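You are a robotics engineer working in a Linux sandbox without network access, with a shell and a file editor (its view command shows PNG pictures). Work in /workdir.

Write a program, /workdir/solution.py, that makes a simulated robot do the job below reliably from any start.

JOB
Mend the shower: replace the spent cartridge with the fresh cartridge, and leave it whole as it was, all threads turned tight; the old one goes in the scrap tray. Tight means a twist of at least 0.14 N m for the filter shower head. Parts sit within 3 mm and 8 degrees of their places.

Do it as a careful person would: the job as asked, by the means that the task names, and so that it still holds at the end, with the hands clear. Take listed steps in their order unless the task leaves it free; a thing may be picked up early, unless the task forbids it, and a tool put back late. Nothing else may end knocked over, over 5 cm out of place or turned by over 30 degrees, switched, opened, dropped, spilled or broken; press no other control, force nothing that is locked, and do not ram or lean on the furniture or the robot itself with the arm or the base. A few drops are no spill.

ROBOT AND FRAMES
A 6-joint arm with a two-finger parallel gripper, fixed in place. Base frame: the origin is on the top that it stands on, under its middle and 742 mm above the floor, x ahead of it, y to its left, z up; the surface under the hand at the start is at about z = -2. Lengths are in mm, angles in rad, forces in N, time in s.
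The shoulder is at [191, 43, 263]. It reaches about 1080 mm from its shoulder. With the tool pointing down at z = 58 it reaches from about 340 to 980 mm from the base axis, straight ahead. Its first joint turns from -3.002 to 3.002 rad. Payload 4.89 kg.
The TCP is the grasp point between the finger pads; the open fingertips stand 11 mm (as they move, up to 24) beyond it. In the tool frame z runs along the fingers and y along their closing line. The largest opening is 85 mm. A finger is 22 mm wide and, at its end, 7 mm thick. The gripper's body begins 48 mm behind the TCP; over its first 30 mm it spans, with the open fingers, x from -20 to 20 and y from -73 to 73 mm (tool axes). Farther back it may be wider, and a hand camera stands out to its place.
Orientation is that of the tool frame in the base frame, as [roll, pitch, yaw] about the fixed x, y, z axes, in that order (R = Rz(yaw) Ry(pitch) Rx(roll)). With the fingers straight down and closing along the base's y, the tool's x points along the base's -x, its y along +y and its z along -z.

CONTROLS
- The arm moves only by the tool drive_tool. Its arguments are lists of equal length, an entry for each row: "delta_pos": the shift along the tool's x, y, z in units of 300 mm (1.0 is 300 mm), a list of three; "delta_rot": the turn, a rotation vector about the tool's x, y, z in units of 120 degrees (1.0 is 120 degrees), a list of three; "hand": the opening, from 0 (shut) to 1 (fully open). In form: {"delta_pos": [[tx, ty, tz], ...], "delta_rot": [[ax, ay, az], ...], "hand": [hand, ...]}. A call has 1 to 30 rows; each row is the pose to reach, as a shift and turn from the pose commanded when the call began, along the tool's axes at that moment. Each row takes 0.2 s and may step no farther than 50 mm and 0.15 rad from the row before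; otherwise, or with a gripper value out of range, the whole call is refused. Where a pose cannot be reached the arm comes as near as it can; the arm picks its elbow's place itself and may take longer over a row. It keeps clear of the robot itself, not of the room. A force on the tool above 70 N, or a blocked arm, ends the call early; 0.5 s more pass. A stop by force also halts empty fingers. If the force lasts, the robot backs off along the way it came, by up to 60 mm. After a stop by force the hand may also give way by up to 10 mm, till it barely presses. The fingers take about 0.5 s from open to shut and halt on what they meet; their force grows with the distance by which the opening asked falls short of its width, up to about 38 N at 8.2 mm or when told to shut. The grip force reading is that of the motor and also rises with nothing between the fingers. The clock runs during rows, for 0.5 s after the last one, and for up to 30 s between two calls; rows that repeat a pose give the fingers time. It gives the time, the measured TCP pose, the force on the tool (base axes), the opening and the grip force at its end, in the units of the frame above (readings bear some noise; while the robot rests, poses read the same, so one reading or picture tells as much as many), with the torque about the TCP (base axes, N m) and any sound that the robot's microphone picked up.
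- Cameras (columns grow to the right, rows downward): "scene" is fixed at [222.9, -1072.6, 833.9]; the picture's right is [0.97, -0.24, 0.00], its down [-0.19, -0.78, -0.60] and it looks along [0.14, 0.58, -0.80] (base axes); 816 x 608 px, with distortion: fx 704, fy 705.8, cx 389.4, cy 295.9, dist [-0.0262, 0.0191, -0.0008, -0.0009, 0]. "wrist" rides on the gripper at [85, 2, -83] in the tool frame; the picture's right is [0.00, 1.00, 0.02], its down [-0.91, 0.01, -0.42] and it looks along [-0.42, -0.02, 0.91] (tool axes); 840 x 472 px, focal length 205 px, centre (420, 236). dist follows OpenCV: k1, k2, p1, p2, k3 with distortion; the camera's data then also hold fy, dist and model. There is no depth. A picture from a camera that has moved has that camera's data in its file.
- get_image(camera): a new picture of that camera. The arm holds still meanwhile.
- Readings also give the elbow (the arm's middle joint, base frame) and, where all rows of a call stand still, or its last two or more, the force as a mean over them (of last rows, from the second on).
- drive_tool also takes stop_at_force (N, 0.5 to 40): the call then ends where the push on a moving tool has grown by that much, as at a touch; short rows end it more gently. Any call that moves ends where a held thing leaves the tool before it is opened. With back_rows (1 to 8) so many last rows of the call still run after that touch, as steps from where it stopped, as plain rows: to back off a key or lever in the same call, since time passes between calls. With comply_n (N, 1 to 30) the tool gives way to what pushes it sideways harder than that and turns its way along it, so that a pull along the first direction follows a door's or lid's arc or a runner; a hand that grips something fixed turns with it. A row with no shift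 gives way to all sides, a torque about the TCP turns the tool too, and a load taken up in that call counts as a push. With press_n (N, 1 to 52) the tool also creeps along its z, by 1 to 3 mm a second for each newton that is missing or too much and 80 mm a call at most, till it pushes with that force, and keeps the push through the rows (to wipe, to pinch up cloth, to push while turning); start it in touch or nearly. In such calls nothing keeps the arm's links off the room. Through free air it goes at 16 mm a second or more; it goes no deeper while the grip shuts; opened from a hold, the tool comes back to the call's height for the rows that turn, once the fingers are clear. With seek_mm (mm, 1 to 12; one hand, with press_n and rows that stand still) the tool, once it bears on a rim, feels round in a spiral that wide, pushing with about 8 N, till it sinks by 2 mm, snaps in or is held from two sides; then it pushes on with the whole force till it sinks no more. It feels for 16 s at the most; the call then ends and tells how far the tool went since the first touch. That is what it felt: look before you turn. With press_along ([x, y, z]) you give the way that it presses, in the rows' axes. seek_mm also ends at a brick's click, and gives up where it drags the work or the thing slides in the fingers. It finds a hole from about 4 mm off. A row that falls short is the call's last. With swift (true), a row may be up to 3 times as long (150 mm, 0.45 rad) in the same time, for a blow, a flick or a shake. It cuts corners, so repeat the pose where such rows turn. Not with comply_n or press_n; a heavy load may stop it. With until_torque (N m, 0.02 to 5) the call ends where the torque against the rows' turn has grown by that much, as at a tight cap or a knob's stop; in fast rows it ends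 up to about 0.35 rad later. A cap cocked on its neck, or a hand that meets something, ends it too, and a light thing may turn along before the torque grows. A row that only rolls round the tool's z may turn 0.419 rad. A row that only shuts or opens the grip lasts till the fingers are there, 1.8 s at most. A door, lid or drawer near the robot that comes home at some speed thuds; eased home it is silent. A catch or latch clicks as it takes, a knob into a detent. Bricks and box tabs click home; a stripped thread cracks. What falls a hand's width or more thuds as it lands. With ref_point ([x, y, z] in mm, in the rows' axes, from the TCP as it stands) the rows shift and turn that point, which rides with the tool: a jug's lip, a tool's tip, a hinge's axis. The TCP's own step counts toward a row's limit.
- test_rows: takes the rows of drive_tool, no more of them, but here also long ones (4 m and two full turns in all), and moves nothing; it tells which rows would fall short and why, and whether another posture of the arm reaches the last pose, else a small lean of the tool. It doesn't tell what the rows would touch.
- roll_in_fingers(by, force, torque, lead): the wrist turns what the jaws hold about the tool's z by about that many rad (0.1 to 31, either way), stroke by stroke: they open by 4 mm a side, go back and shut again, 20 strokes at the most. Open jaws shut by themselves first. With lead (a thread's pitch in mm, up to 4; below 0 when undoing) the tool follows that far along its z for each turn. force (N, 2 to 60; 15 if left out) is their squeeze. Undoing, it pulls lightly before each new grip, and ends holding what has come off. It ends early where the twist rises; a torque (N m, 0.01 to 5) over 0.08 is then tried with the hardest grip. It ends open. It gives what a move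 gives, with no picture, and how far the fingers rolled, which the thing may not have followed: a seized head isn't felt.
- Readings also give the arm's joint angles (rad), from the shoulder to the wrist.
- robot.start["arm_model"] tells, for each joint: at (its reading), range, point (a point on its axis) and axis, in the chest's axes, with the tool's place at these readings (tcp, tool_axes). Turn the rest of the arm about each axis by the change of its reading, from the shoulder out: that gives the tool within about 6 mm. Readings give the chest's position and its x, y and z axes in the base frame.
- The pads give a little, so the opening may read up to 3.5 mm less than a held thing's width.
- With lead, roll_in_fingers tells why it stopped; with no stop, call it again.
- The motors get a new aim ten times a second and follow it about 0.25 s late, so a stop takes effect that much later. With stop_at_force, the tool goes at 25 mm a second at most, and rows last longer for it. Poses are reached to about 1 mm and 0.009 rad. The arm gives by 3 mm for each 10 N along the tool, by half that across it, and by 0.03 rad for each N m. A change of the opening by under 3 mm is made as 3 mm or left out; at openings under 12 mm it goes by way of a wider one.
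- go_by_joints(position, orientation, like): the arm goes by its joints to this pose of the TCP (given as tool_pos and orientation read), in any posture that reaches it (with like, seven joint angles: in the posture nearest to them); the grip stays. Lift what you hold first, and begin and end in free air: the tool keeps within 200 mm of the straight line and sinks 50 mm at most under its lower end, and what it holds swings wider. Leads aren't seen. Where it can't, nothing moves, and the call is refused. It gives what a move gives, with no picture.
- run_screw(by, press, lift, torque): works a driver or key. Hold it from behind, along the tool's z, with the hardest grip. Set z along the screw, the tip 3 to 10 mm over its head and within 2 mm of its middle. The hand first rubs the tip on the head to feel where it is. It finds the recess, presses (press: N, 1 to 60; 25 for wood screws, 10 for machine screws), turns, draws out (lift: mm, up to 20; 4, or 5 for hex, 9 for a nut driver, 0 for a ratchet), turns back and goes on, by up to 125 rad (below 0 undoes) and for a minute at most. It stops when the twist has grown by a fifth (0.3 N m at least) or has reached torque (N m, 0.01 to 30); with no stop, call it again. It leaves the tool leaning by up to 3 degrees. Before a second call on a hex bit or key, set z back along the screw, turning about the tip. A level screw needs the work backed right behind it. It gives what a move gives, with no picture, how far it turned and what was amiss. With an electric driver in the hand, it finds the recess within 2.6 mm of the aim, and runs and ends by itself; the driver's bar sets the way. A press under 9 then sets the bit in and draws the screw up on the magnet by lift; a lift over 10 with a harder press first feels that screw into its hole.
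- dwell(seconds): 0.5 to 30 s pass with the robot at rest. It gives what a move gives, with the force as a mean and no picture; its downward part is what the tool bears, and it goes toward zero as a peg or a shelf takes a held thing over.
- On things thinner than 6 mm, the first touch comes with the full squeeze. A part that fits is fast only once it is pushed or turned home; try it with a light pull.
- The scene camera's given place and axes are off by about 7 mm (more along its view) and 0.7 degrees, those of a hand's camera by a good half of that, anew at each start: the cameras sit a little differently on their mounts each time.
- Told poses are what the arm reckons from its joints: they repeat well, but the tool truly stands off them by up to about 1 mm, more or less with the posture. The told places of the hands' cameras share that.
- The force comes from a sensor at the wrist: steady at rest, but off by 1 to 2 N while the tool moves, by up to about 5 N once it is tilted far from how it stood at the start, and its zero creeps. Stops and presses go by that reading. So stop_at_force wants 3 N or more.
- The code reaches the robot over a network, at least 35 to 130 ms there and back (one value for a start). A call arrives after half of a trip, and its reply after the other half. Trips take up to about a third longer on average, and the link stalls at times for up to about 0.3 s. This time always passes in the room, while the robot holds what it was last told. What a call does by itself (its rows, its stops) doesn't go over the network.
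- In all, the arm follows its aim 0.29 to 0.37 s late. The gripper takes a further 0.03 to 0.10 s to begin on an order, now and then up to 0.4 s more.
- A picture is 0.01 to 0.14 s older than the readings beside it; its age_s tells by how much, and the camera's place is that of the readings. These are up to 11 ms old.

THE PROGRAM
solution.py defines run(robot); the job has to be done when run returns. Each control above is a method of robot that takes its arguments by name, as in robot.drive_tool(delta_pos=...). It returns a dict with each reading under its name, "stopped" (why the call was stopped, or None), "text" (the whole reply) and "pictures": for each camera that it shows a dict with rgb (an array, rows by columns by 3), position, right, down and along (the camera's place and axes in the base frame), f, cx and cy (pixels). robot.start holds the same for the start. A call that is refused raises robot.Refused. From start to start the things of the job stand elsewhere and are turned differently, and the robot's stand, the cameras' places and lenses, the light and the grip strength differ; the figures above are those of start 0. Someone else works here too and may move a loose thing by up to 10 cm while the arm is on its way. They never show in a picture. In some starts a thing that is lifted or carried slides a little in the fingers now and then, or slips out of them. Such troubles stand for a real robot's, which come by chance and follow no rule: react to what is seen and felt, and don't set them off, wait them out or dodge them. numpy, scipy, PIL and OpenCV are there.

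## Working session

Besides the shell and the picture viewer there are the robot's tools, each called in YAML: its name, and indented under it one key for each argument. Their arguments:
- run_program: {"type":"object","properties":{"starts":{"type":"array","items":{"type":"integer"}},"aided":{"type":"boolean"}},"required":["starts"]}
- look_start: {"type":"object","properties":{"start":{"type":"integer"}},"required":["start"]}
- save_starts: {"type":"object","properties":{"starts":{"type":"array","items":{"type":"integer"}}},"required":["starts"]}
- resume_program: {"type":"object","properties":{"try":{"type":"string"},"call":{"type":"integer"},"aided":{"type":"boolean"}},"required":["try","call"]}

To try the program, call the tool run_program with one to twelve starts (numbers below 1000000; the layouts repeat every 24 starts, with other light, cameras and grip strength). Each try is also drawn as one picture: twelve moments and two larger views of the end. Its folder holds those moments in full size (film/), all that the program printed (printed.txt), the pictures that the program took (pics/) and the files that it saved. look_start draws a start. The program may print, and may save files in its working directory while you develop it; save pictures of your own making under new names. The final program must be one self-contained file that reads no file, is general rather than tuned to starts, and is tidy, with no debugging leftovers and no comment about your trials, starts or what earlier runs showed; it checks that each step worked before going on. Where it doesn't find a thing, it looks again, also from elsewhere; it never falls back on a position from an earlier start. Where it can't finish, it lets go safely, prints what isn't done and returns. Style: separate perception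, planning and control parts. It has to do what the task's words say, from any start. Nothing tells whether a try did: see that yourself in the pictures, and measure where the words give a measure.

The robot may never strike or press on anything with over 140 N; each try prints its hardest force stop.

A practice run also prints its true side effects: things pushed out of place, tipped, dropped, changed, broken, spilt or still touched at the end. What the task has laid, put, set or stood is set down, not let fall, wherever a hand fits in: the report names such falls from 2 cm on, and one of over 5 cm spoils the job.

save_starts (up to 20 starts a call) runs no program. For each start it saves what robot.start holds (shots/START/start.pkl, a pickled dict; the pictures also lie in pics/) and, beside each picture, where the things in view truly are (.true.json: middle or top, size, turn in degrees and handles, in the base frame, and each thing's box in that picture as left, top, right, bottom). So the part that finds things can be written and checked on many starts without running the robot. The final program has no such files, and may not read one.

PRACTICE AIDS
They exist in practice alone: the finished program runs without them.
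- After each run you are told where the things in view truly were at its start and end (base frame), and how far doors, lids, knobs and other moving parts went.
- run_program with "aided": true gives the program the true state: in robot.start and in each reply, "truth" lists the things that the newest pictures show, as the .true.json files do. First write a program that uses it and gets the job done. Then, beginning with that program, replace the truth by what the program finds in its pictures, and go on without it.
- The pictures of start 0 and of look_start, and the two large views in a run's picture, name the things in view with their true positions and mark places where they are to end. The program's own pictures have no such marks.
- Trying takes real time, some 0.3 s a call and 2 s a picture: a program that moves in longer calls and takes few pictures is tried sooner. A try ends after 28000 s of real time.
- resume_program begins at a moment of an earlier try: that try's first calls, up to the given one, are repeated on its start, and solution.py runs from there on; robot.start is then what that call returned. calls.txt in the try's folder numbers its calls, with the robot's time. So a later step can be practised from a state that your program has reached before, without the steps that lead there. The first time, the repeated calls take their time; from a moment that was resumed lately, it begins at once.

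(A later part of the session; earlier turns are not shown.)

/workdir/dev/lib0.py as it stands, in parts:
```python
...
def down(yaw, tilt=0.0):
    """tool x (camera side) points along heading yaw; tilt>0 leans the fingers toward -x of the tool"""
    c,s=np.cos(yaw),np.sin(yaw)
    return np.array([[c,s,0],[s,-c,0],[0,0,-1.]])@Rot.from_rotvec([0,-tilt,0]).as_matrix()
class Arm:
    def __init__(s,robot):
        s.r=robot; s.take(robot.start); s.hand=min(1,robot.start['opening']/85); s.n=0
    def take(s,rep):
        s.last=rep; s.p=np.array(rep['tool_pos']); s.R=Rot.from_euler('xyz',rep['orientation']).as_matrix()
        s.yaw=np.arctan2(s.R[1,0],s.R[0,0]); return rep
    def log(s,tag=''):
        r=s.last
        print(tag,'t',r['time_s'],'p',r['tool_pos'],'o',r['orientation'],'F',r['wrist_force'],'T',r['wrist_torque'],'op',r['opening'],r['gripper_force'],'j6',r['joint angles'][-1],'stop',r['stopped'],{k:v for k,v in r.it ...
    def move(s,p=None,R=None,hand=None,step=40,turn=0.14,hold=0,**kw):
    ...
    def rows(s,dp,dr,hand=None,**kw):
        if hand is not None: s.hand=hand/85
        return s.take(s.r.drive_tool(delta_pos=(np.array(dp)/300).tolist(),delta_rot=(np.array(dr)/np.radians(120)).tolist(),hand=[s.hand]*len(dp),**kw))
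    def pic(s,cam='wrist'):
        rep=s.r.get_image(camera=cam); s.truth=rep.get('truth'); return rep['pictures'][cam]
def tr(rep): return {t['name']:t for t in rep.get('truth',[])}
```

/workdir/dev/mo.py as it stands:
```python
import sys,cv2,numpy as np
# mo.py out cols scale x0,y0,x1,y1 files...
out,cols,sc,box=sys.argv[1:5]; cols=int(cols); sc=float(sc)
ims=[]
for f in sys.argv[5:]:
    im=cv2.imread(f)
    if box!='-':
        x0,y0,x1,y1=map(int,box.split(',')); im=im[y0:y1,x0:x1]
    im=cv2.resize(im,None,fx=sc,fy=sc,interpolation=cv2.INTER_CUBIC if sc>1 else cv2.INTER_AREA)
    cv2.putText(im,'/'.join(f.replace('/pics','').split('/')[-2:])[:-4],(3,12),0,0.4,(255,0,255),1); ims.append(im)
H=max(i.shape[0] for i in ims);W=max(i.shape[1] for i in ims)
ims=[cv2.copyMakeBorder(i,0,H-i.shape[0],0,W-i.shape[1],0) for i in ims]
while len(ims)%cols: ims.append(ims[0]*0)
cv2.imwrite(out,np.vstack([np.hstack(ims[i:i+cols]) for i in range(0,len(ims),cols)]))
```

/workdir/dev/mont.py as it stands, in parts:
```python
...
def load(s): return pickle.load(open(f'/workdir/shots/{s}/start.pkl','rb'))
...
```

View /workdir/dev/a.png

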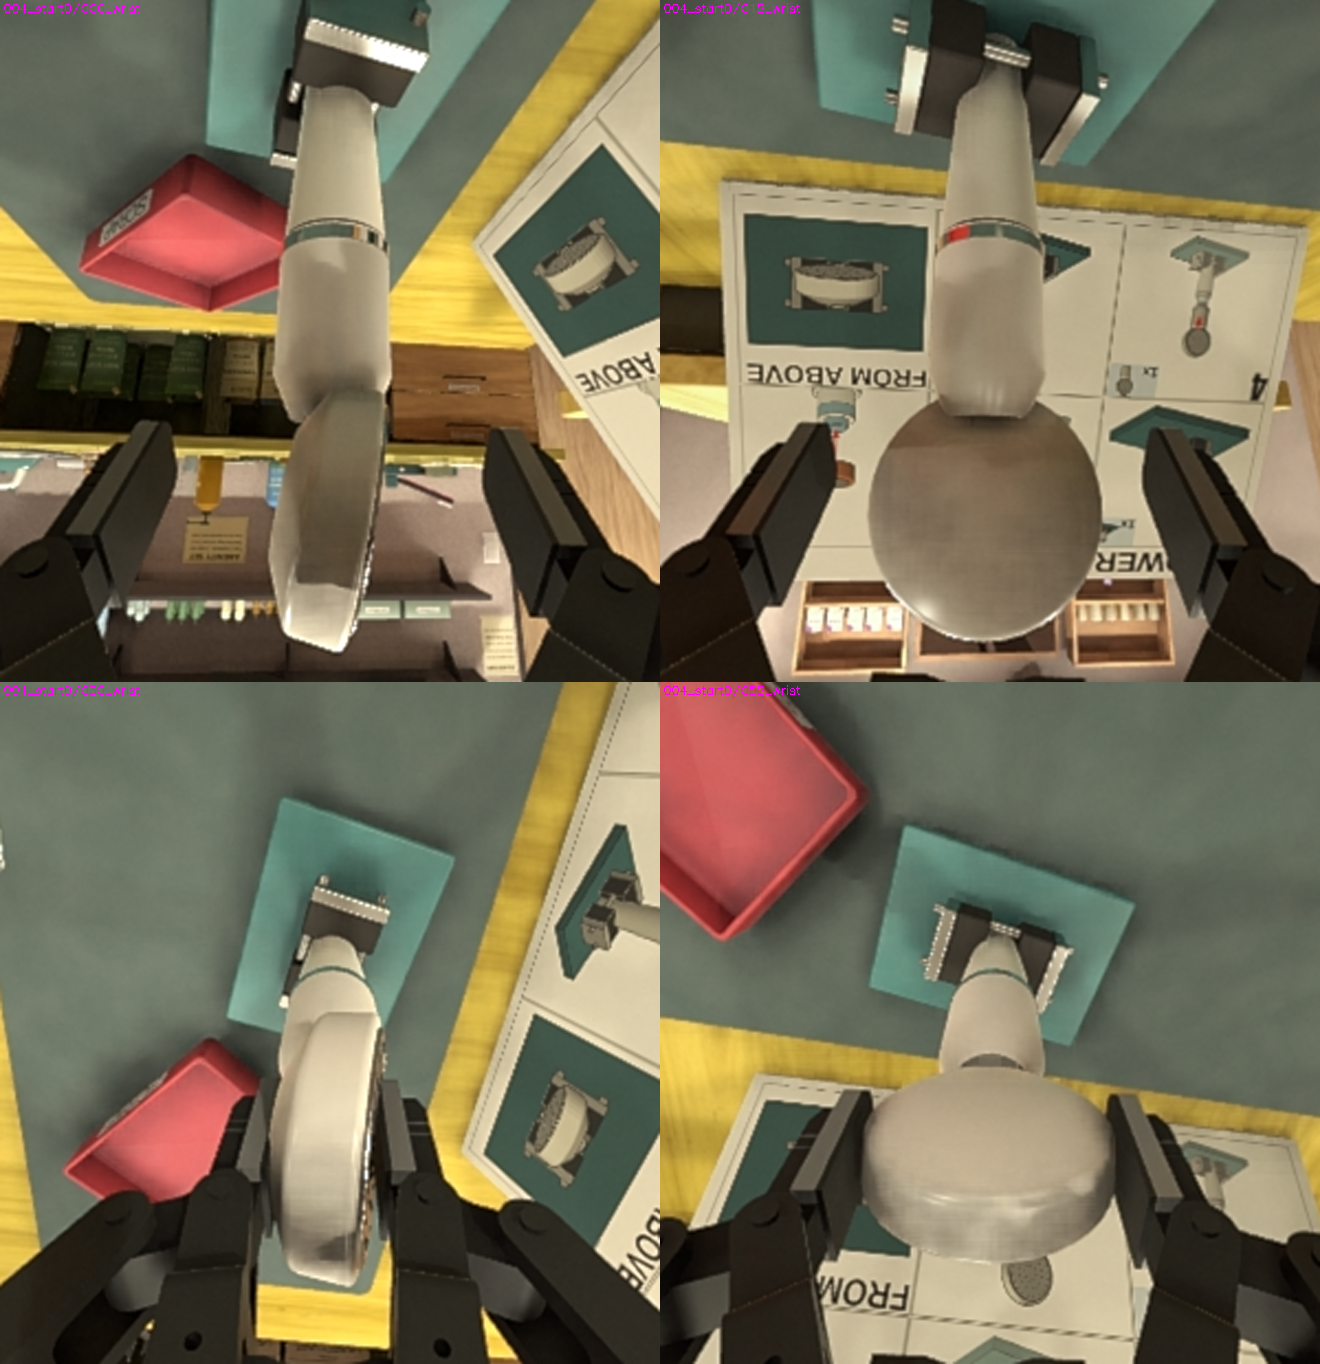

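```bash
cd /workdir; cat > dev/e1.py <<'E'
def run(robot):
    a=Arm(robot); T=tr(robot.start)
    h=T['filter shower head']; c=np.array(h['centre']); top=h['foot_top_z'][1]
    y0=np.radians(h['yaw'])-np.pi/2
    a.move([c[0],c[1],top+50],down(y0))
    z=top-30
    for k in range(7):
        a.move([c[0],c[1],z],down(y0),step=15);a.move([c[0],c[1],z],down(y0),step=15);
        a.move(hand=0,hold=3); a.log('grip')
        for i in range(2):
            n=8
            a.rows([[0,0,-0.6*(j+1)/n] for j in range(n)],[[0,0,-np.pi/2*(j+1)/n] for j in range(n)]); a.log(k)
        z0=a.p[2]
        a.move(a.p+[0,0,8],step=1,stop_at_force=6); a.log('pull')
        a.pic(); print([(t['centre'],t['yaw'],t['tilt']) for t in a.truth if 'head' in t['name']])
        if not a.last['stopped']: break
        z=z0
        a.move(hand=85,hold=2)
        a.rows([[0,0,0]]*8,[[0,0,np.pi*(j+1)/8] for j in range(8)])
    else: return
    a.move(a.p+[0,0,50],step=4,stop_at_force=6); a.log('pull'); a.pic(); print(a.truth); a.pic('scene')
E
cat dev/lib0.py dev/e1.py > solution.py
```

```text
(no output)
```

run_program:
  starts: [0]
  aided: true

```text
start 0: the program ran to its end; ended at 76 s after 47 calls; force stops 0; side effects: sh head is still touched; picture: runs/005_start0/film.png
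truly, at the start (base frame, mm): clamped shower handle middle [453.0, -541.0, 60.0], turned -90.0 degrees; fresh cartridge middle [377.0, -238.0, 49.0], turned 118.0 degrees; filter shower head middle [453.0, -541.0, 165.0], turned 108.0 degrees; scrap tray top [406.0, -730.0, 10.0], turned -121.0 degrees; shower kit board middle [383.0, -488.0, 16.0], turned -81.0 degrees; shower filter leaflet middle [665.0, -455.0, 131.0], turned -79.0 degrees
truly, at the end (base frame, mm): clamped shower handle middle [453.0, -541.0, 60.0], turned -90.0 degrees; fresh cartridge middle [377.0, -238.0, 49.0], turned 118.0 degrees; sieve cap middle [453.0, -541.0, 140.0], turned -90.0 degrees; filter shower head middle [452.0, -541.0, 230.0], turned -72.0 degrees; spent cartridge middle [453.0, -541.0, 97.0], turned -90.0 degrees; scrap tray top [406.0, -730.0, 10.0], turned -121.0 degrees; shower kit board middle [383.0, -488.0, 16.0], turned -81.0 degrees; shower filter leaflet middle [665.0, -455.0, 131.0], turned -79.0 degrees; scrap tray middle [406.0, -730.0, 21.0], turned -121.0 degrees
 None {}
pull t 57.7 p [453.7, -540.5, 202.8] o [3.14, 0.0, -2.83] F [1.1, 0.1, 0.1] T [-0.01, 0.05, 0.03] op 67.5 38.1 j6 -1.454 stop stopped in row 5: the force on the tool changed by as much as was asked; the commanded pose now lies on the row's line, as far along as the tool got {'stopped in row 5': "the force on the tool changed by as much as was asked; the commanded pose now lies on the row's line, as far along as the tool got"}
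[([453.0, -541.0, 171.0], 108.0, 0)]
grip t 65.1 p [453.2, -540.7, 202.9] o [-3.141, 0.002, 0.316] F [-0.1, 0.1, 0.1] T [0.02, -0.04, 0.0] op 67.5 37.5 j6 1.682 stop None {'mean force': [0.06, -0.08, 0.21]}
4 t 67.5 p [453.5, -540.8, 203.8] o [-3.141, 0.003, 1.885] F [0.3, 0.1, 0.3] T [0.0, -0.01, 0.01] op 67.5 37.9 j6 0.113 stop None {}
4 t 69.8 p [453.5, -540.1, 204.4] o [-3.136, -0.002, -2.825] F [0.0, 0.4, 0.5] T [0.07, -0.03, 0.0] op 67.5 37.9 j6 -1.457 stop None {}
pull t 72.0 p [453.5, -540.9, 211.4] o [-3.136, -0.002, -2.827] F [-0.1, 0.3, -1.2] T [-0.03, -0.01, -0.01] op 67.5 37.5 j6 -1.456 stop None {}
[([452.0, -542.0, 179.0], -72.0, 0)]
pull t 75.5 p [453.3, -540.7, 261.9] o [-3.136, -0.002, -2.827] F [0.4, 0.2, -1.2] T [-0.02, 0.05, -0.02] op 67.5 38.6 j6 -1.456 stop None {}
[{'name': 'clamped shower handle', 'centre': [453.0, -541.0, 60.0], 'size': [142.0, 104.0, 109.0], 'yaw': -90.0, 'tilt': 0, 'foot_top_z': [6.0, 115.0]}, {'name': 'fresh cartridge', 'centre': [377.0, -238.0, 49.0], 'size': [23.0, 23.0, 87.0], 'yaw': 118.0, 'tilt': 0, 'foot_top_z': [6.0, 93.0]}, {'name': 'sieve cap', 'centre': [453.0, -541.0, 140.0], 'size': [24.0, 24.0, 12.0], 'yaw': -90.0, 'tilt': 0, 'foot_top_z': [133.0, 146.0]}, {'name': 'filter shower head', 'centre': [452.0, -541.0, 230.0], 'size': [68.0, 37.0, 117.0], 'yaw': -72.0, 'tilt': 0, 'foot_top_z': [171.0, 288.0]}, {'name': 'spent cartridge', 'centre': [453.0, -541.0, 97.0], 'size': [23.0, 23.0, 87.0], 'yaw': -90.0, 'tilt': 0, 'foot_top_z': [53.0, 140.0]}, {'name': 'scrap tray', 'top': [406.0, -730.0, 10.0], 'size': [142.0, 109.0], 'yaw': -121.0}, {'name': 'shower kit board', 'centre': [383.0, -488.0, 16.0], 'size': [833.0, 312.0, 36.0], 'yaw': -81.0, 'tilt': 0, 'foot_top_z': [-2.0, 34.0]}, {'name': 'shower filter leaflet',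 'centre': [665.0, -455.0, 131.0], 'size': [420.0, 193.0, 265.0], 'yaw': -79.0, 'tilt': 0, 'foot_top_z': [-2.0, 263.0]}, {'name': 'scrap tray', 'centre': [406.0, -730.0, 21.0], 'size': [154.0, 121.0, 31.0], 'yaw': -121.0, 'tilt': 0, 'foot_top_z': [6.0, 36.0]}]
```

```bash
cd /workdir; cut -c1-200 runs/005_start0/printed.txt
```

```text
grip t 9.4 p [453.1, -540.7, 193.7] o [-3.141, 0.004, 0.32] F [-0.1, 1.1, 2.7] T [-0.04, 0.02, 0.01] op 67.5 37.3 j6 1.679 stop None {'mean force': [-0.04, 0.8, 2.03]}
0 t 11.7 p [454.0, -541.4, 194.2] o [3.14, 0.003, 1.889] F [2.8, -0.3, 1.8] T [-0.01, -0.19, -0.02] op 67.5 38.2 j6 0.11 stop None {}
0 t 14.0 p [454.6, -540.3, 194.9] o [-3.141, 0.0, -2.827] F [3.5, 3.0, 3.0] T [-0.05, 0.05, -0.04] op 67.5 37.5 j6 -1.456 stop None {}
pull t 15.7 p [454.6, -540.3, 194.9] o [-3.141, 0.002, -2.827] F [4.5, 1.8, -0.1] T [-0.02, 0.02, -0.01] op 67.5 37.8 j6 -1.457 stop stopped in row 5: the force on the tool changed by as much as was a
[([453.0, -541.0, 167.0], -72.0, 0)]
grip t 23.5 p [453.0, -541.0, 196.3] o [3.14, -0.004, 0.317] F [-0.2, 4.3, 2.5] T [-0.07, 0.03, -0.01] op 67.5 37.5 j6 1.679 stop None {'mean force': [-0.19, 3.13, 1.92]}
1 t 25.8 p [454.0, -541.1, 197.0] o [3.138, 0.002, 1.885] F [3.8, -0.2, 2.3] T [-0.01, 0.08, -0.04] op 67.5 37.7 j6 0.112 stop None {}
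1 t 28.1 p [454.2, -540.3, 197.6] o [3.139, 0.005, -2.827] F [4.2, 2.0, 2.8] T [0.26, 0.1, -0.03] op 67.5 37.7 j6 -1.459 stop None {}
pull t 29.9 p [454.2, -540.4, 197.6] o [3.14, 0.003, -2.824] F [2.1, 2.3, -0.1] T [0.05, 0.06, -0.03] op 67.5 37.5 j6 -1.461 stop stopped in row 6: the force on the tool changed by as much as was aske
[([453.0, -541.0, 168.0], 108.0, 0)]
grip t 37.3 p [453.0, -540.8, 199.0] o [3.136, -0.007, 0.316] F [-0.3, 1.0, 2.5] T [0.0, 0.0, 0.0] op 67.5 37.7 j6 1.679 stop None {'mean force': [-0.27, 1.01, 1.67]}
2 t 39.6 p [453.6, -541.3, 199.8] o [3.135, 0.005, 1.888] F [3.7, -0.4, 2.1] T [-0.09, 0.03, -0.05] op 67.5 38.0 j6 0.108 stop None {}
2 t 41.9 p [454.0, -540.2, 200.7] o [3.136, 0.007, -2.825] F [3.6, 2.3, 2.9] T [0.25, 0.03, -0.02] op 67.5 38.1 j6 -1.463 stop None {}
pull t 43.7 p [454.1, -540.3, 200.7] o [3.134, 0.007, -2.824] F [1.7, 3.3, 0.4] T [-0.04, -0.02, -0.03] op 67.5 37.9 j6 -1.463 stop stopped in row 6: the force on the tool changed by as much as was as
[([453.0, -541.0, 169.0], -72.0, 0)]
grip t 51.5 p [453.2, -540.6, 201.6] o [3.138, 0.007, 0.312] F [0.2, -0.2, 2.7] T [0.06, 0.07, 0.0] op 67.5 37.7 j6 1.688 stop None {'mean force': [0.19, -0.06, 2.02]}
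3 t 53.8 p [453.5, -540.6, 202.1] o [3.138, 0.004, 1.882] F [2.7, -1.0, 2.5] T [0.0, -0.19, -0.03] op 67.5 38.1 j6 0.115 stop None {}
3 t 56.1 p [453.6, -540.5, 202.8] o [3.14, 0.0, -2.83] F [2.8, -0.4, 2.5] T [0.02, 0.04, -0.03] op 67.5 38.0 j6 -1.456 stop None {}
pull t 57.7 p [453.7, -540.5, 202.8] o [3.14, 0.0, -2.83] F [1.1, 0.1, 0.1] T [-0.01, 0.05, 0.03] op 67.5 38.1 j6 -1.454 stop stopped in row 5: the force on the tool changed by as much as was asked; t
[([453.0, -541.0, 171.0], 108.0, 0)]
grip t 65.1 p [453.2, -540.7, 202.9] o [-3.141, 0.002, 0.316] F [-0.1, 0.1, 0.1] T [0.02, -0.04, 0.0] op 67.5 37.5 j6 1.682 stop None {'mean force': [0.06, -0.08, 0.21]}
4 t 67.5 p [453.5, -540.8, 203.8] o [-3.141, 0.003, 1.885] F [0.3, 0.1, 0.3] T [0.0, -0.01, 0.01] op 67.5 37.9 j6 0.113 stop None {}
4 t 69.8 p [453.5, -540.1, 204.4] o [-3.136, -0.002, -2.825] F [0.0, 0.4, 0.5] T [0.07, -0.03, 0.0] op 67.5 37.9 j6 -1.457 stop None {}
pull t 72.0 p [453.5, -540.9, 211.4] o [-3.136, -0.002, -2.827] F [-0.1, 0.3, -1.2] T [-0.03, -0.01, -0.01] op 67.5 37.5 j6 -1.456 stop None {}
[([452.0, -542.0, 179.0], -72.0, 0)]
pull t 75.5 p [453.3, -540.7, 261.9] o [-3.136, -0.002, -2.827] F [0.4, 0.2, -1.2] T [-0.02, 0.05, -0.02] op 67.5 38.6 j6 -1.456 stop None {}
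[{'name': 'clamped shower handle', 'centre': [453.0, -541.0, 60.0], 'size': [142.0, 104.0, 109.0], 'yaw': -90.0, 'tilt': 0, 'foot_top_z': [6.0, 115.0]}, {'name': 'fresh cartridge', 'centre': [377.0, -
```

```bash
cd /workdir; ls runs/005_start0/pics | tail -4; python3 dev/mo.py dev/a.png 1 3 300,80,540,300 $(ls runs/005_start0/pics/*wrist.png | tail -1); python3 dev/mo.py dev/b.png 1 2.6 360,120,560,374 $(ls runs/005_start0/pics/*scene.png | tail -1); python3 dev/mo.py dev/a.png 2 1 - dev/a.png dev/b.png; tail -3 runs/005_start0/calls.txt
```

```text
058_wrist.json
058_wrist.png
059_scene.json
059_scene.png
45 75.5 s drive_tool
46 75.5 s get_image
47 75.6 s get_image
```

View /workdir/dev/a.png

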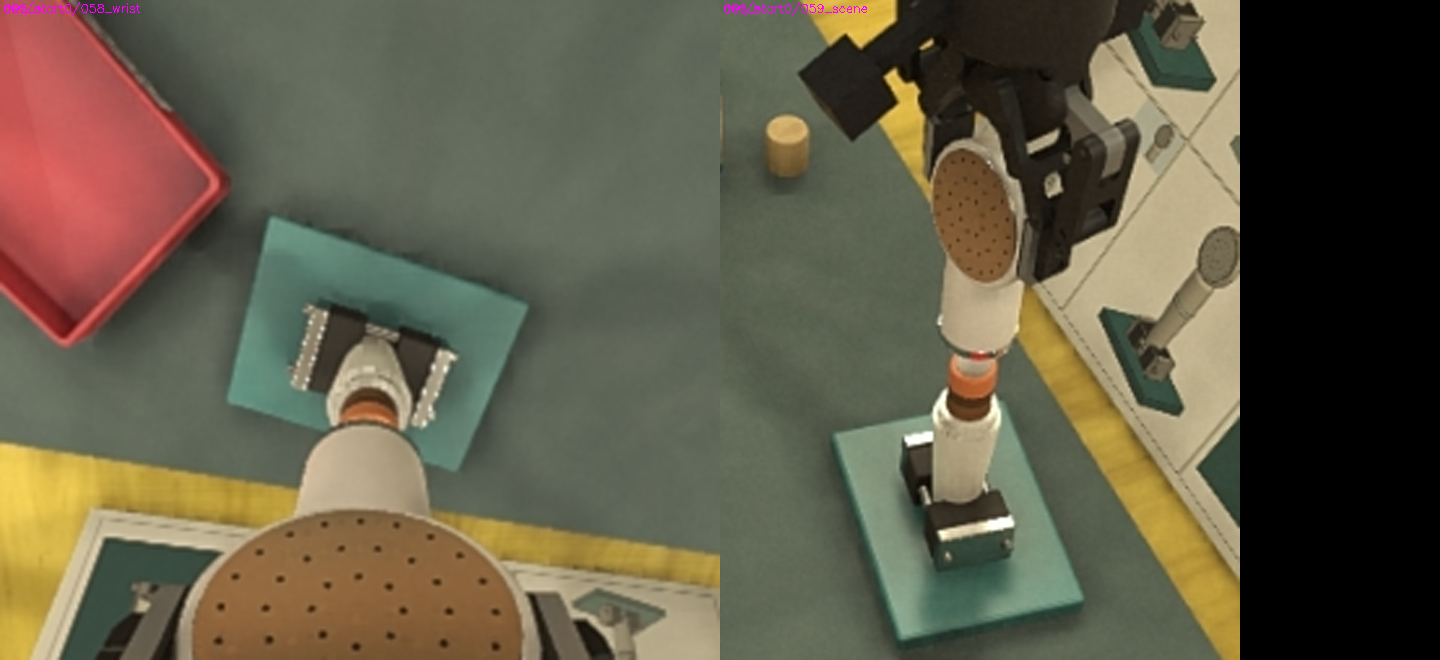

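```bash
cd /workdir; python3 - <<'E'
import re
s=open('dev/lib0.py').read()
i=s.index("        print(tag,"); j=s.index("\n",i)
s=s[:i]+"        print(tag,'t',r['time_s'],'p',r['tool_pos'],'o',r['orientation'],'F',r.get('mean force',r['wrist_force']),'T',r['wrist_torque'],'op',r['opening'],r['gripper_force'],(r['stopped'] or '')[:45],[l for l in r['text'].split('\\n') if 'sound' in l or 'heard' in l])"+s[j:]
s+='''
def show(a,*names):
    print('   ',[(t['name'],t['centre'],t['yaw'],t['tilt']) for t in a.truth if any(n in t['name'] for n in names) and 'centre' in t])
'''
open('dev/lib0.py','w').write(s)
import pickle,numpy as np
from scipy.spatial.transform import Rotation as Rot
for k in range(0,40,2):
    d=pickle.load(open(f'shots/{k}/start.pkl','rb')); w=d['pictures']['wrist']; sc=d['pictures']['scene']
    R=Rot.from_euler('xyz',d['orientation']).as_matrix()
    print(k,np.round(R.T@(w['position']-d['tool_pos']),1),np.round(R.T@w['along'],2),w['f'],w['cx'],w['cy'],w.get('dist'),w['rgb'].shape,'|',sc['f'],sc.get('model'),sc['rgb'].shape,d['joint angles'][4:])
E
cat > dev/e1.py <<'E'
def run(robot):
    a=Arm(robot); R=down(a.yaw); H=np.array([453.2,-540.7]); 
    P=lambda xy,z:np.array([xy[0],xy[1],z])
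    park=[330,-430]
    a.move(P(park,262),R); a.move(P(park,105),R); a.move(P(park,80),R,step=2,stop_at_force=4); a.log('head down'); a.pic()
    a.move(hand=85,hold=2); a.log(); a.pic(); show(a,'head'); a.move(P(park,200),R); a.pic(); show(a,'head')
    a.move(P(H,200),R); a.pic(); a.move(P(H,175),R,hand=45,step=10); a.pic()
    a.move(P(H,157),R,step=5); a.move(P(H,157),R); a.log(); a.pic()
    a.move(hand=21,hold=3); a.log('cap'); a.pic(); show(a,'cap','spent')
    for i in range(4):
        a.move(a.p+[0,0,3],step=1,hold=2); a.log('lift')
    a.move(P(H,200),R,step=10); a.pic(); show(a,'cap','spent')
    cp=[330,-560]
    a.move(P(cp,200),R); a.move(P(cp,45),R); a.pic(); a.move(P(cp,15),R,step=2,stop_at_force=4); a.log('cap down')
    a.move(hand=45,hold=2); a.pic(); show(a,'cap'); a.move(P(cp,70),R); a.pic(); a.move(P(cp,200),R); a.move(P(H,200),R); a.move(P(H,170),R); a.pic()
    a.move(P(H,141),R,step=5); a.move(P(H,141),R); a.pic(); a.move(hand=0,hold=3); a.log('spent'); a.pic()
    for i in range(4):
        a.move(a.p+[0,0,3],step=1,hold=2); a.log('lift')
    a.move(P(H,230),R,step=10); a.log(); a.pic(); show(a,'spent')
    tp=[406,-730]
    a.move(P(tp,230),R); a.pic(); a.move(P(tp,110),R); a.move(P(tp,80),R,step=2,stop_at_force=4); a.log('spent down')
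    a.move(hand=45,hold=2); a.move(P(tp,200),R); a.pic(); show(a,'spent')
    a.move(P(H,200),R); a.move(P(H,150),R); a.pic(); a.move(P(H,230),R)
    F=[377,-238]
    a.move(P(F,230),R); a.move(P(F,130),R); a.pic(); a.move(P(F,94),R,step=5); a.move(P(F,94),R); a.pic(); a.move(hand=0,hold=3); a.log('fresh'); a.pic()
    a.move(P(F,230),R); a.move(P(H,230),R); a.move(P(H,208),R,step=10); a.move(P(H,208),R); a.pic(); show(a,'fresh')
    a.move(P(H,130),R,step=4,stop_at_force=5); a.log('insert'); a.pic(); show(a,'fresh')
E
cat dev/lib0.py dev/e1.py > solution.py
```

```text
0 [ 86.6   2.  -82.2] [-0.42 -0.02  0.91] 204.6 420.0 236.0 None (472, 840, 3) | 704.0 radial (608, 816, 3) [1.813, 1.571, -1.253]
2 [ 81.6  -0.2 -80.1] [-0.49 -0.01  0.87] 200.0 420.0 236.0 None (472, 840, 3) | 825.5 radial (608, 816, 3) [2.105, 1.571, 0.634]
4 [ 82.5   4.8 -77.1] [-0.36  0.02  0.93] 202.9 420.0 236.0 None (472, 840, 3) | 768.8 radial (608, 816, 3) [1.808, 1.571, -1.639]
6 [ 81.2  -2.4 -76.4] [-0.5   0.03  0.86] 204.6 420.0 236.0 None (472, 840, 3) | 842.1 radial (608, 816, 3) [1.576, 1.573, 0.063]
8 [ 81.8  -1.3 -77.2] [-0.46  0.01  0.89] 223.1 420.0 236.0 None (472, 840, 3) | 660.4 radial (608, 816, 3) [1.691, 1.571, -1.538]
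10 [ 87.8   0.2 -83. ] [-0.47  0.05  0.88] 208.4 420.0 236.0 None (472, 840, 3) | 825.5 radial (608, 816, 3) [1.81, 1.571, -1.674]
12 [ 82.4  -5.4 -79.3] [-0.47 -0.02  0.88] 218.0 420.0 236.0 None (472, 840, 3) | 762.8 radial (608, 816, 3) [1.651, 1.571, -1.48]
14 [ 79.4   2.2 -83.5] [-0.38 -0.06  0.92] 221.8 420.0 236.0 None (472, 840, 3) | 850.5 radial (608, 816, 3) [1.691, 1.571, -1.368]
16 [ 80.   -2.4 -78.6] [-0.47  0.05  0.88] 239.0 420.0 236.0 None (472, 840, 3) | 717.9 radial (608, 816, 3) [1.494, 1.571, -2.021]
18 [ 78.4  -0.4 -80. ] [-0.4  -0.05  0.91] 237.0 420.0 236.0 None (472, 840, 3) | 859.0 radial (608, 816, 3) [2.08, 1.569, 0.41]
20 [ 83.1   2.8 -78.7] [-0.47  0.03  0.88] 207.7 420.0 236.0 None (472, 840, 3) | 745.3 radial (608, 816, 3) [1.723, 1.571, -0.365]
22 [ 84.   -6.3 -80.3] [-0.37  0.06  0.93] 247.1 420.0 236.0 None (472, 840, 3) | 696.6 radial (608, 816, 3) [1.826, 1.571, -1.538]
24 [ 84.   -0.6 -81.8] [-0.36  0.05  0.93] 251.9 420.0 236.0 None (472, 840, 3) | 653.7 radial (608, 816, 3) [1.672, 1.571, -1.08]
26 [ 81.1   2.6 -78. ] [-0.44 -0.06  0.89] 249.5 420.0 236.0 None (472, 840, 3) | 729.7 radial (608, 816, 3) [1.972, 1.571, -0.305]
28 [ 86.3  -1.9 -80.9] [-0.42  0.07  0.91] 249.5 420.0 236.0 None (472, 840, 3) | 637.9 radial (608, 816, 3) [1.59, 1.571, -1.428]
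30 [ 80.5  -5.5 -82.6] [-0.35  0.06  0.93] 210.9 420.0 236.0 None (472, 840, 3) | 833.7 radial (608, 816, 3) [1.581, 1.571, 0.319]
32 [ 86.5   3.9 -81.2] [-0.35 -0.02  0.93] 232.9 420.0 236.0 None (472, 840, 3) | 850.5 radial (608, 816, 3) [1.77, 1.571, -1.653]
34 [ 85.3  -2.  -79.4] [-0.47 -0.05  0.88] 246.9 420.0 236.0 None (472, 840, 3) | 809.2 radial (608, 816, 3) [1.737, 1.571, -1.906]
36 [ 81.    3.7 -78.2] [-0.43  0.    0.9 ] 247.7 420.0 236.0 None (472, 840, 3) | 673.1 radial (608, 816, 3) [1.864, 1.571, -1.449]
38 [ 81.9  -5.2 -82.7] [-0.44 -0.06  0.9 ] 214.3 420.0 236.0 None (472, 840, 3) | 825.5 radial (608, 816, 3) [1.703, 1.571, -1.435]
```

resume_program:
  try: "005_start0"
  call: 47
  aided: true

```text
start 0: the program ran to its end; ended at 163 s after 72 calls; force stops 0; side effects: sh filter is still touched; sh head was dropped, not set down; picture: runs/006_start0/film.png
truly, at the start (base frame, mm): clamped shower handle middle [453.0, -541.0, 60.0], turned -90.0 degrees; fresh cartridge middle [377.0, -238.0, 49.0], turned 118.0 degrees; filter shower head middle [453.0, -541.0, 165.0], turned 108.0 degrees; scrap tray top [406.0, -730.0, 10.0], turned -121.0 degrees; shower kit board middle [383.0, -488.0, 16.0], turned -81.0 degrees; shower filter leaflet middle [665.0, -455.0, 131.0], turned -79.0 degrees
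truly, at the end (base frame, mm): clamped shower handle middle [453.0, -541.0, 60.0], turned -90.0 degrees; fresh cartridge middle [452.0, -541.0, 97.0], turned 118.0 degrees; filter shower head middle [551.0, -569.0, 26.0], turned -137.0 degrees; spent cartridge middle [404.0, -731.0, 53.0], turned -89.0 degrees; scrap tray top [406.0, -730.0, 10.0], turned -121.0 degrees; shower kit board middle [383.0, -488.0, 16.0], turned -81.0 degrees; shower filter leaflet middle [666.0, -455.0, 131.0], turned -79.0 degrees; scrap tray middle [406.0, -730.0, 21.0], turned -121.0 degrees
]
cap t 93.0 p [453.4, -540.9, 157.4] o [3.14, -0.004, -2.827] F [0.41, -0.13, 1.55] T [0.06, 0.06, 0.01] op 20.8 0.0  []
    [('sieve cap', [525.0, -541.0, 28.0], 100.0, 29), ('spent cartridge', [453.0, -540.0, 97.0], -89.0, 0)]
lift t 94.8 p [453.3, -540.9, 160.4] o [3.14, -0.004, -2.827] F [0.04, -0.09, -0.15] T [0.0, -0.02, 0.0] op 20.8 0.0  []
lift t 96.5 p [453.3, -541.0, 163.3] o [3.14, -0.004, -2.827] F [0.21, -0.02, -0.36] T [0.0, 0.03, -0.01] op 20.8 0.0  []
lift t 98.2 p [453.2, -541.0, 166.2] o [3.14, -0.004, -2.827] F [-0.12, 0.17, -0.23] T [-0.01, -0.03, -0.02] op 20.8 0.0  []
lift t 99.9 p [453.3, -541.0, 169.5] o [3.14, -0.004, -2.827] F [0.05, 0.54, -0.29] T [-0.05, -0.03, -0.02] op 20.8 0.1  []
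    [('sieve cap', [525.0, -541.0, 28.0], 100.0, 29), ('spent cartridge', [453.0, -540.0, 97.0], -89.0, 0)]
cap down t 107.2 p [329.5, -559.5, 29.8] o [-3.138, 0.0, -2.827] F [-0.1, 0.1, 0.7] T [-0.01, 0.0, 0.01] op 20.8 0.0 stopped in row 10: the force on the tool chan []
    [('sieve cap', [525.0, -541.0, 28.0], 100.0, 29)]
spent t 118.8 p [453.1, -540.2, 140.8] o [-3.138, -0.002, -2.822] F [0.0, -0.05, 0.02] T [0.01, -0.02, 0.01] op 22.4 37.7  []
lift t 120.7 p [452.9, -540.3, 143.6] o [-3.138, -0.002, -2.822] F [0.29, 0.04, -0.64] T [-0.02, 0.05, 0.0] op 22.4 37.5  []
lift t 122.4 p [453.2, -540.4, 146.6] o [-3.138, -0.002, -2.822] F [-0.02, -0.04, -0.42] T [0.04, -0.02, -0.01] op 22.4 38.3  []
lift t 124.1 p [453.0, -540.3, 149.2] o [-3.138, -0.002, -2.822] F [0.09, 0.06, -0.45] T [-0.02, 0.01, -0.02] op 22.4 37.7  []
lift t 125.8 p [452.8, -540.1, 152.1] o [-3.138, -0.002, -2.822] F [0.3, 0.21, -0.42] T [0.0, 0.03, -0.02] op 22.4 37.6  []
 t 128.1 p [453.3, -540.7, 230.8] o [3.14, 0.002, -2.829] F [0.1, -0.1, -0.5] T [0.01, 0.0, -0.01] op 22.4 37.7  []
    [('spent cartridge', [453.0, -541.0, 187.0], -89.0, 0)]
spent down t 135.6 p [405.2, -730.6, 97.2] o [-3.14, -0.005, -2.829] F [-0.2, 0.1, 0.5] T [-0.03, -0.03, 0.01] op 22.4 38.0 stopped in row 9: the force on the tool chang []
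    [('spent cartridge', [404.0, -731.0, 53.0], -89.0, 0)]
fresh t 151.7 p [376.8, -237.7, 94.0] o [-3.141, 0.0, -2.824] F [0.0, 0.37, 0.44] T [-0.07, -0.05, 0.02] op 22.4 38.1  []
    [('fresh cartridge', [453.0, -541.0, 164.0], 118.0, 0)]
insert t 162.4 p [452.9, -541.0, 141.6] o [3.138, -0.002, -2.824] F [-0.1, -0.1, 1.3] T [-0.02, -0.01, 0.0] op 22.4 37.5 stopped in row 19: the force on the tool chan []
    [('fresh cartridge', [452.0, -541.0, 97.0], 118.0, 0)]
```

```bash
cd /workdir; ls runs; head -16 runs/006*/printed.txt | cut -c1-200; python3 dev/mo.py dev/a.png 6 1.6 340,130,500,340 $(ls runs/006*/pics/*wrist.png | tail -22)
```

```text
003_start0
004_start0
005_start0
006_start0
head down t 82.2 p [329.9, -430.6, 79.8] o [3.138, -0.002, -2.827] F [0.2, -0.3, 0.4] T [0.06, 0.02, 0.02] op 68.0 0.1  []
 t 83.8 p [329.9, -430.6, 79.9] o [-3.142, -0.002, -2.827] F [0.11, -0.11, 0.21] T [0.02, 0.0, 0.01] op 84.8 0.1  []
    [('filter shower head', [436.0, -547.0, 175.0], -67.0, 21)]
    [('filter shower head', [436.0, -547.0, 175.0], -67.0, 21)]
 t 91.2 p [453.3, -540.9, 156.5] o [3.14, -0.004, -2.827] F [0.6, 0.2, 0.7] T [-0.03, 0.09, 0.01] op 44.8 0.1  []
cap t 93.0 p [453.4, -540.9, 157.4] o [3.14, -0.004, -2.827] F [0.41, -0.13, 1.55] T [0.06, 0.06, 0.01] op 20.8 0.0  []
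    [('sieve cap', [525.0, -541.0, 28.0], 100.0, 29), ('spent cartridge', [453.0, -540.0, 97.0], -89.0, 0)]
lift t 94.8 p [453.3, -540.9, 160.4] o [3.14, -0.004, -2.827] F [0.04, -0.09, -0.15] T [0.0, -0.02, 0.0] op 20.8 0.0  []
lift t 96.5 p [453.3, -541.0, 163.3] o [3.14, -0.004, -2.827] F [0.21, -0.02, -0.36] T [0.0, 0.03, -0.01] op 20.8 0.0  []
lift t 98.2 p [453.2, -541.0, 166.2] o [3.14, -0.004, -2.827] F [-0.12, 0.17, -0.23] T [-0.01, -0.03, -0.02] op 20.8 0.0  []
lift t 99.9 p [453.3, -541.0, 169.5] o [3.14, -0.004, -2.827] F [0.05, 0.54, -0.29] T [-0.05, -0.03, -0.02] op 20.8 0.1  []
    [('sieve cap', [525.0, -541.0, 28.0], 100.0, 29), ('spent cartridge', [453.0, -540.0, 97.0], -89.0, 0)]
cap down t 107.2 p [329.5, -559.5, 29.8] o [-3.138, 0.0, -2.827] F [-0.1, 0.1, 0.7] T [-0.01, 0.0, 0.01] op 20.8 0.0 stopped in row 10: the force on the tool chan []
    [('sieve cap', [525.0, -541.0, 28.0], 100.0, 29)]
spent t 118.8 p [453.1, -540.2, 140.8] o [-3.138, -0.002, -2.822] F [0.0, -0.05, 0.02] T [0.01, -0.02, 0.01] op 22.4 37.7  []
lift t 120.7 p [452.9, -540.3, 143.6] o [-3.138, -0.002, -2.822] F [0.29, 0.04, -0.64] T [-0.02, 0.05, 0.0] op 22.4 37.5  []
```

View /workdir/dev/a.png

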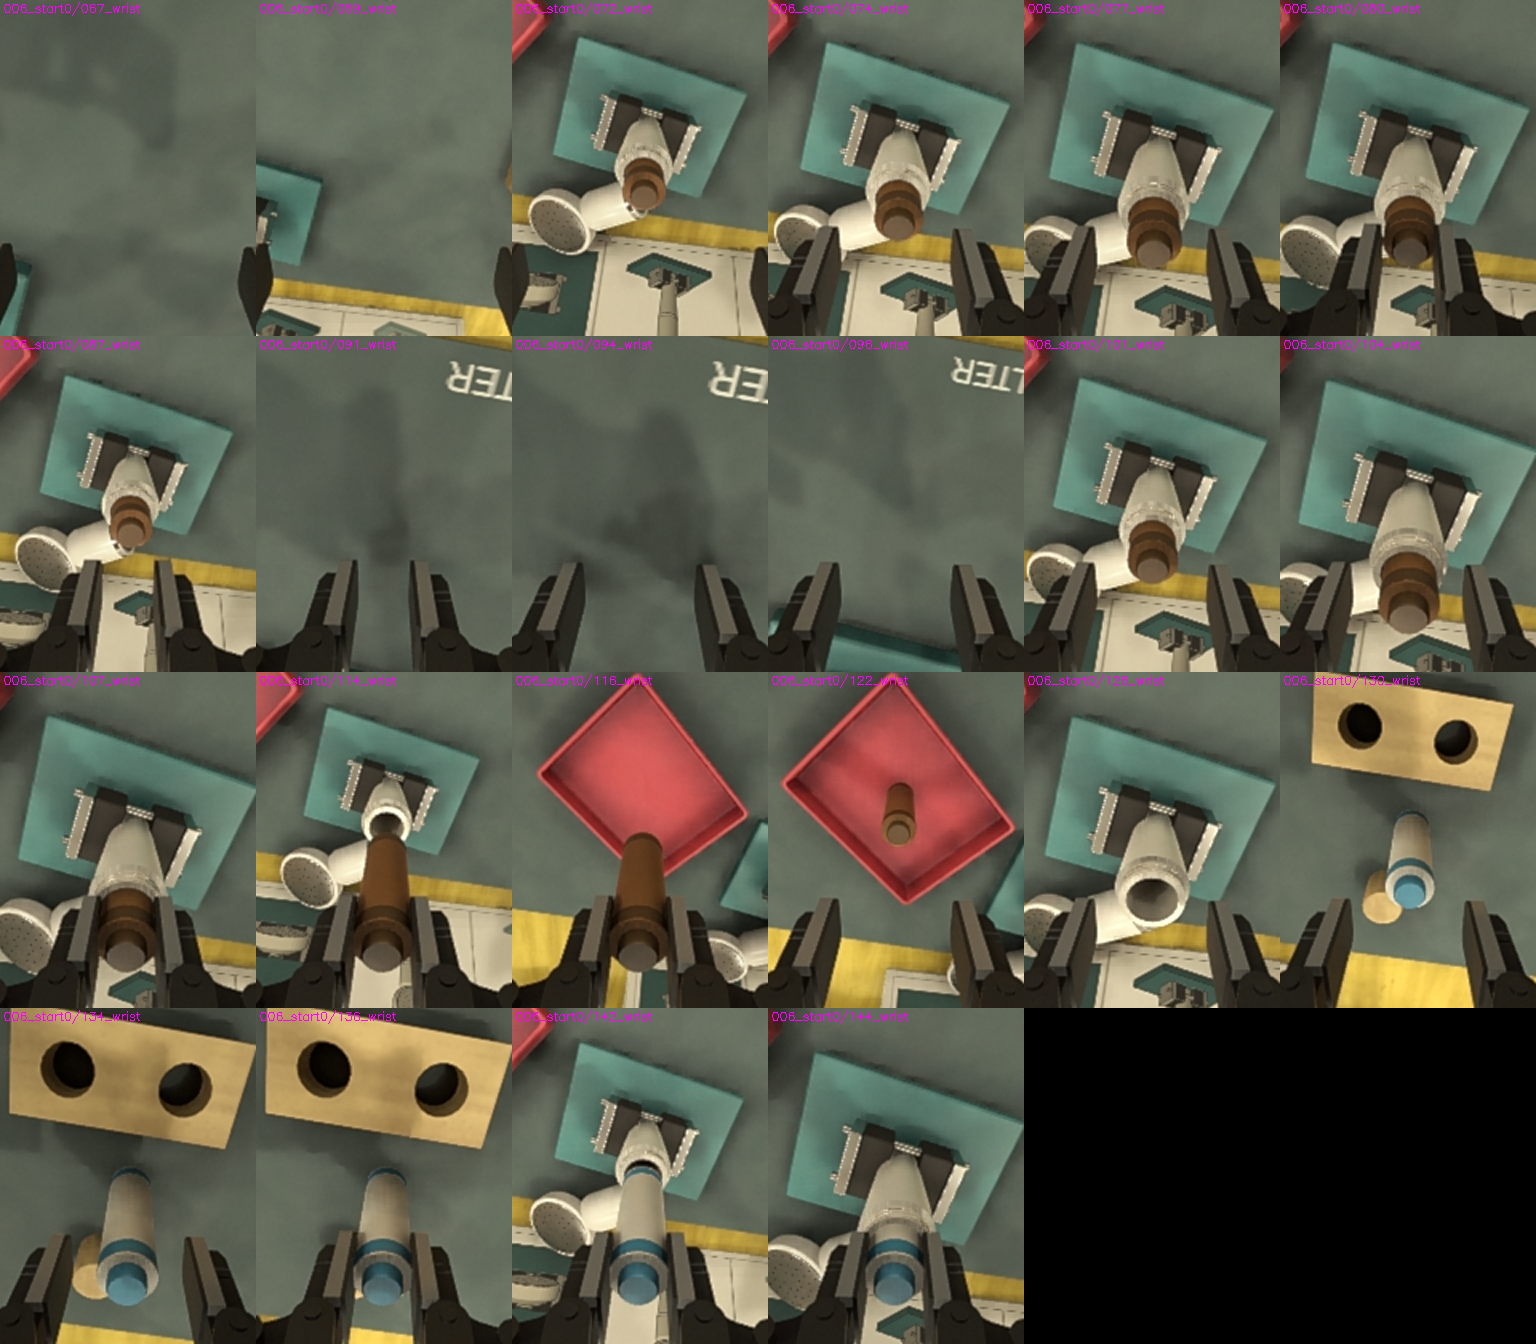

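```bash
cd /workdir; sed -i "s/s.hand=min(1,robot.start\['opening'\]\/85)/s.hand=0 if robot.start['gripper_force']>5 else min(1,robot.start['opening']\/85)/" dev/lib0.py
cat >> dev/e1.py <<'E'
    a.move(hand=45,hold=2); a.move(P(H,200),R); a.pic(); show(a,'fresh')
    a.move(P(cp,200),R); a.move(P(cp,60),R); a.move(P(cp,zc),R,step=5); a.move(P(cp,zc),R); a.move(hand=21,hold=3); a.log('cap'); a.pic()
    a.move(P(cp,200),R); a.move(P(H,200),R); a.move(P(H,172),R,step=8); a.move(P(H,172),R); a.pic(); show(a,'cap','fresh')
    a.move(P(H,150),R,step=1,stop_at_force=5); a.log('cap on'); a.pic(); show(a,'cap','fresh')
    a.move(hand=45,hold=2); a.move(P(H,180),R); a.pic(); show(a,'cap','fresh')
    a.move(P(park,200),R,hand=85); a.move(P(park,zh),R,step=10); a.move(P(park,zh),R); a.move(hand=0,hold=3); a.log('head')
    a.move(P(park,250),R); a.move(P(H,250),R); a.move(P(H,242),R);a.move(P(H,242),R); a.pic(); show(a,'head')
    a.move(P(H,190),R,step=3,stop_at_force=5); a.log('head on'); a.pic(); show(a,'head')
E
sed -i "s/a.log('cap down')/a.log('cap down'); zc=a.p[2]+0.5/; s/a.log('head down')/a.log('head down'); zh=a.p[2]/; s/P(H,157)/P(H,159)/g" dev/e1.py
cat dev/lib0.py dev/e1.py > solution.py
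```

```text
(no output)
```

resume_program:
  try: "005_start0"
  call: 47
  aided: true

```text
start 0: the program ran to its end; ended at 198 s after 102 calls; force stops 0; side effects: sh head is still touched; picture: runs/007_start0/film.png
truly, at the start (base frame, mm): clamped shower handle middle [453.0, -541.0, 60.0], turned -90.0 degrees; fresh cartridge middle [377.0, -238.0, 49.0], turned 118.0 degrees; filter shower head middle [453.0, -541.0, 165.0], turned 108.0 degrees; scrap tray top [406.0, -730.0, 10.0], turned -121.0 degrees; shower kit board middle [383.0, -488.0, 16.0], turned -81.0 degrees; shower filter leaflet middle [665.0, -455.0, 131.0], turned -79.0 degrees
truly, at the end (base frame, mm): clamped shower handle middle [452.0, -541.0, 60.0], turned -89.0 degrees; sieve cap middle [305.0, -498.0, 12.0], turned -90.0 degrees; filter shower head middle [452.0, -541.0, 172.0], turned -72.0 degrees; spent cartridge middle [406.0, -731.0, 53.0], turned -89.0 degrees; scrap tray top [406.0, -730.0, 10.0], turned -121.0 degrees; shower kit board middle [383.0, -488.0, 16.0], turned -81.0 degrees; shower filter leaflet middle [665.0, -455.0, 131.0], turned -79.0 degrees; scrap tray middle [406.0, -730.0, 21.0], turned -121.0 degrees
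2, 141.2] o [-3.141, -0.002, -2.827] F [0.2, -0.06, 0.47] T [0.01, 0.05, 0.01] op 22.4 37.5  []
lift t 118.6 p [453.0, -540.9, 144.0] o [-3.141, -0.002, -2.827] F [-0.16, 0.06, -0.44] T [0.02, -0.06, -0.01] op 22.4 37.3  []
lift t 120.3 p [453.0, -540.9, 147.0] o [-3.141, -0.002, -2.827] F [-0.08, 0.04, -0.75] T [-0.03, -0.02, 0.0] op 22.4 38.0  []
lift t 122.0 p [453.0, -541.0, 149.8] o [-3.141, -0.002, -2.827] F [-0.14, -0.06, -0.69] T [0.03, -0.03, -0.01] op 22.4 38.2  []
lift t 123.7 p [453.0, -540.9, 152.8] o [-3.141, -0.002, -2.827] F [-0.01, 0.17, -0.66] T [-0.01, 0.02, -0.02] op 22.4 37.5  []
 t 126.0 p [452.8, -540.7, 230.6] o [3.135, 0.004, -2.828] F [0.1, -0.1, -0.7] T [0.01, 0.02, -0.01] op 22.4 37.7  []
    [('spent cartridge', [453.0, -541.0, 186.0], -89.0, 0)]
spent down t 131.9 p [406.5, -730.3, 98.1] o [-3.14, -0.003, -2.828] F [0.2, 0.0, 0.7] T [0.01, 0.04, 0.0] op 22.4 37.7 stopped in row 9: the force on the tool chang []
    [('spent cartridge', [406.0, -731.0, 53.0], -89.0, 0)]
fresh t 147.9 p [377.1, -238.4, 93.9] o [-3.14, -0.001, -2.827] F [0.1, 0.21, 0.69] T [0.02, 0.03, 0.0] op 22.4 37.9  []
    [('fresh cartridge', [453.0, -540.0, 163.0], 118.0, 0)]
insert t 158.8 p [453.1, -541.1, 141.2] o [-3.137, -0.002, -2.828] F [0.3, 0.3, 1.1] T [0.0, 0.02, 0.0] op 22.4 37.8 stopped in row 20: the force on the tool chan []
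    [('fresh cartridge', [453.0, -541.0, 97.0], 118.0, 0)]
    [('fresh cartridge', [453.0, -541.0, 97.0], 118.0, 0)]
cap t 169.2 p [329.3, -559.8, 32.0] o [-3.134, 0.002, -2.824] F [-0.08, -0.1, 0.09] T [0.02, 0.0, 0.02] op 21.3 0.1  []
    [('fresh cartridge', [453.0, -541.0, 97.0], 118.0, 0), ('sieve cap', [305.0, -498.0, 12.0], -90.0, 0)]
cap on t 179.6 p [453.3, -540.9, 157.0] o [3.14, -0.002, -2.824] F [0.2, 0.2, 1.8] T [-0.01, 0.01, 0.02] op 21.3 0.1 stopped in row 20: the force on the tool chan []
    [('fresh cartridge', [453.0, -541.0, 97.0], 118.0, 0), ('sieve cap', [305.0, -498.0, 12.0], -90.0, 0)]
    [('fresh cartridge', [453.0, -541.0, 97.0], 118.0, 0), ('sieve cap', [305.0, -498.0, 12.0], -90.0, 0)]
head t 189.6 p [330.0, -430.7, 96.5] o [3.142, 0.0, -2.829] F [0.05, 0.35, 1.0] T [-0.03, -0.01, 0.0] op 67.5 37.8  []
    [('filter shower head', [452.0, -541.0, 209.0], -72.0, 1)]
head on t 198.3 p [453.8, -540.2, 204.6] o [-3.136, 0.002, -2.83] F [0.1, 2.4, 0.5] T [-0.16, -0.04, 0.03] op 67.5 38.1 stopped in row 15: the force on the tool chan []
    [('filter shower head', [452.0, -541.0, 172.0], -72.0, 0)]
```

```bash
cd /workdir; head -14 runs/007*/printed.txt | cut -c1-200; tail -2 runs/007*/calls.txt; python3 dev/mo.py dev/a.png 6 1.5 340,130,500,340 $(ls runs/007*/pics/*wrist.png | tail -30 | sed -n '1,11p;24,30p')
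```

```text
head down t 80.9 p [329.7, -429.8, 96.0] o [3.14, -0.002, -2.828] F [-0.1, 0.4, 0.9] T [-0.04, 0.01, 0.01] op 67.5 37.4 stopped in row 7: the force on the tool chang []
 t 82.5 p [329.7, -429.8, 96.0] o [3.14, -0.002, -2.828] F [0.11, 0.29, 0.49] T [-0.04, 0.02, 0.02] op 84.8 0.0  []
    [('filter shower head', [329.0, -430.0, 64.0], -72.0, 0)]
    [('filter shower head', [329.0, -430.0, 64.0], -72.0, 0)]
 t 89.7 p [452.9, -540.5, 158.7] o [3.138, -0.002, -2.827] F [0.4, 0.2, 0.3] T [-0.02, 0.07, 0.02] op 44.8 0.1  []
cap t 91.7 p [453.1, -541.1, 159.6] o [3.14, -0.002, -2.819] F [-0.09, 0.13, 1.78] T [-0.02, -0.03, 0.01] op 23.5 17.6  []
    [('sieve cap', [453.0, -541.0, 140.0], -89.0, 0), ('spent cartridge', [453.0, -541.0, 97.0], -90.0, 0)]
lift t 93.5 p [452.9, -540.7, 161.6] o [3.14, -0.002, -2.819] F [0.06, -0.02, -0.31] T [0.02, 0.0, 0.01] op 23.5 17.5  []
lift t 95.2 p [452.9, -540.7, 164.8] o [3.14, -0.002, -2.819] F [0.28, 0.02, 0.02] T [-0.01, 0.05, -0.02] op 23.5 17.8  []
lift t 96.9 p [454.0, -540.6, 167.7] o [3.14, -0.002, -2.819] F [0.42, -0.03, -0.15] T [-0.01, 0.07, -0.01] op 23.5 17.5  []
lift t 98.6 p [453.9, -540.7, 170.8] o [3.14, -0.002, -2.819] F [0.15, 0.17, -0.42] T [-0.05, 0.02, -0.01] op 23.5 18.0  []
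    [('sieve cap', [452.0, -541.0, 181.0], -90.0, 0), ('spent cartridge', [453.0, -541.0, 97.0], -90.0, 0)]
cap down t 105.5 p [330.0, -560.1, 31.6] o [3.14, -0.002, -2.829] F [0.1, 0.1, 0.4] T [0.0, 0.03, 0.01] op 23.5 17.8 stopped in row 9: the force on the tool chang []
    [('sieve cap', [330.0, -560.0, 12.0], -90.0, 0)]
148 198.3 s drive_tool
149 198.4 s get_image
```

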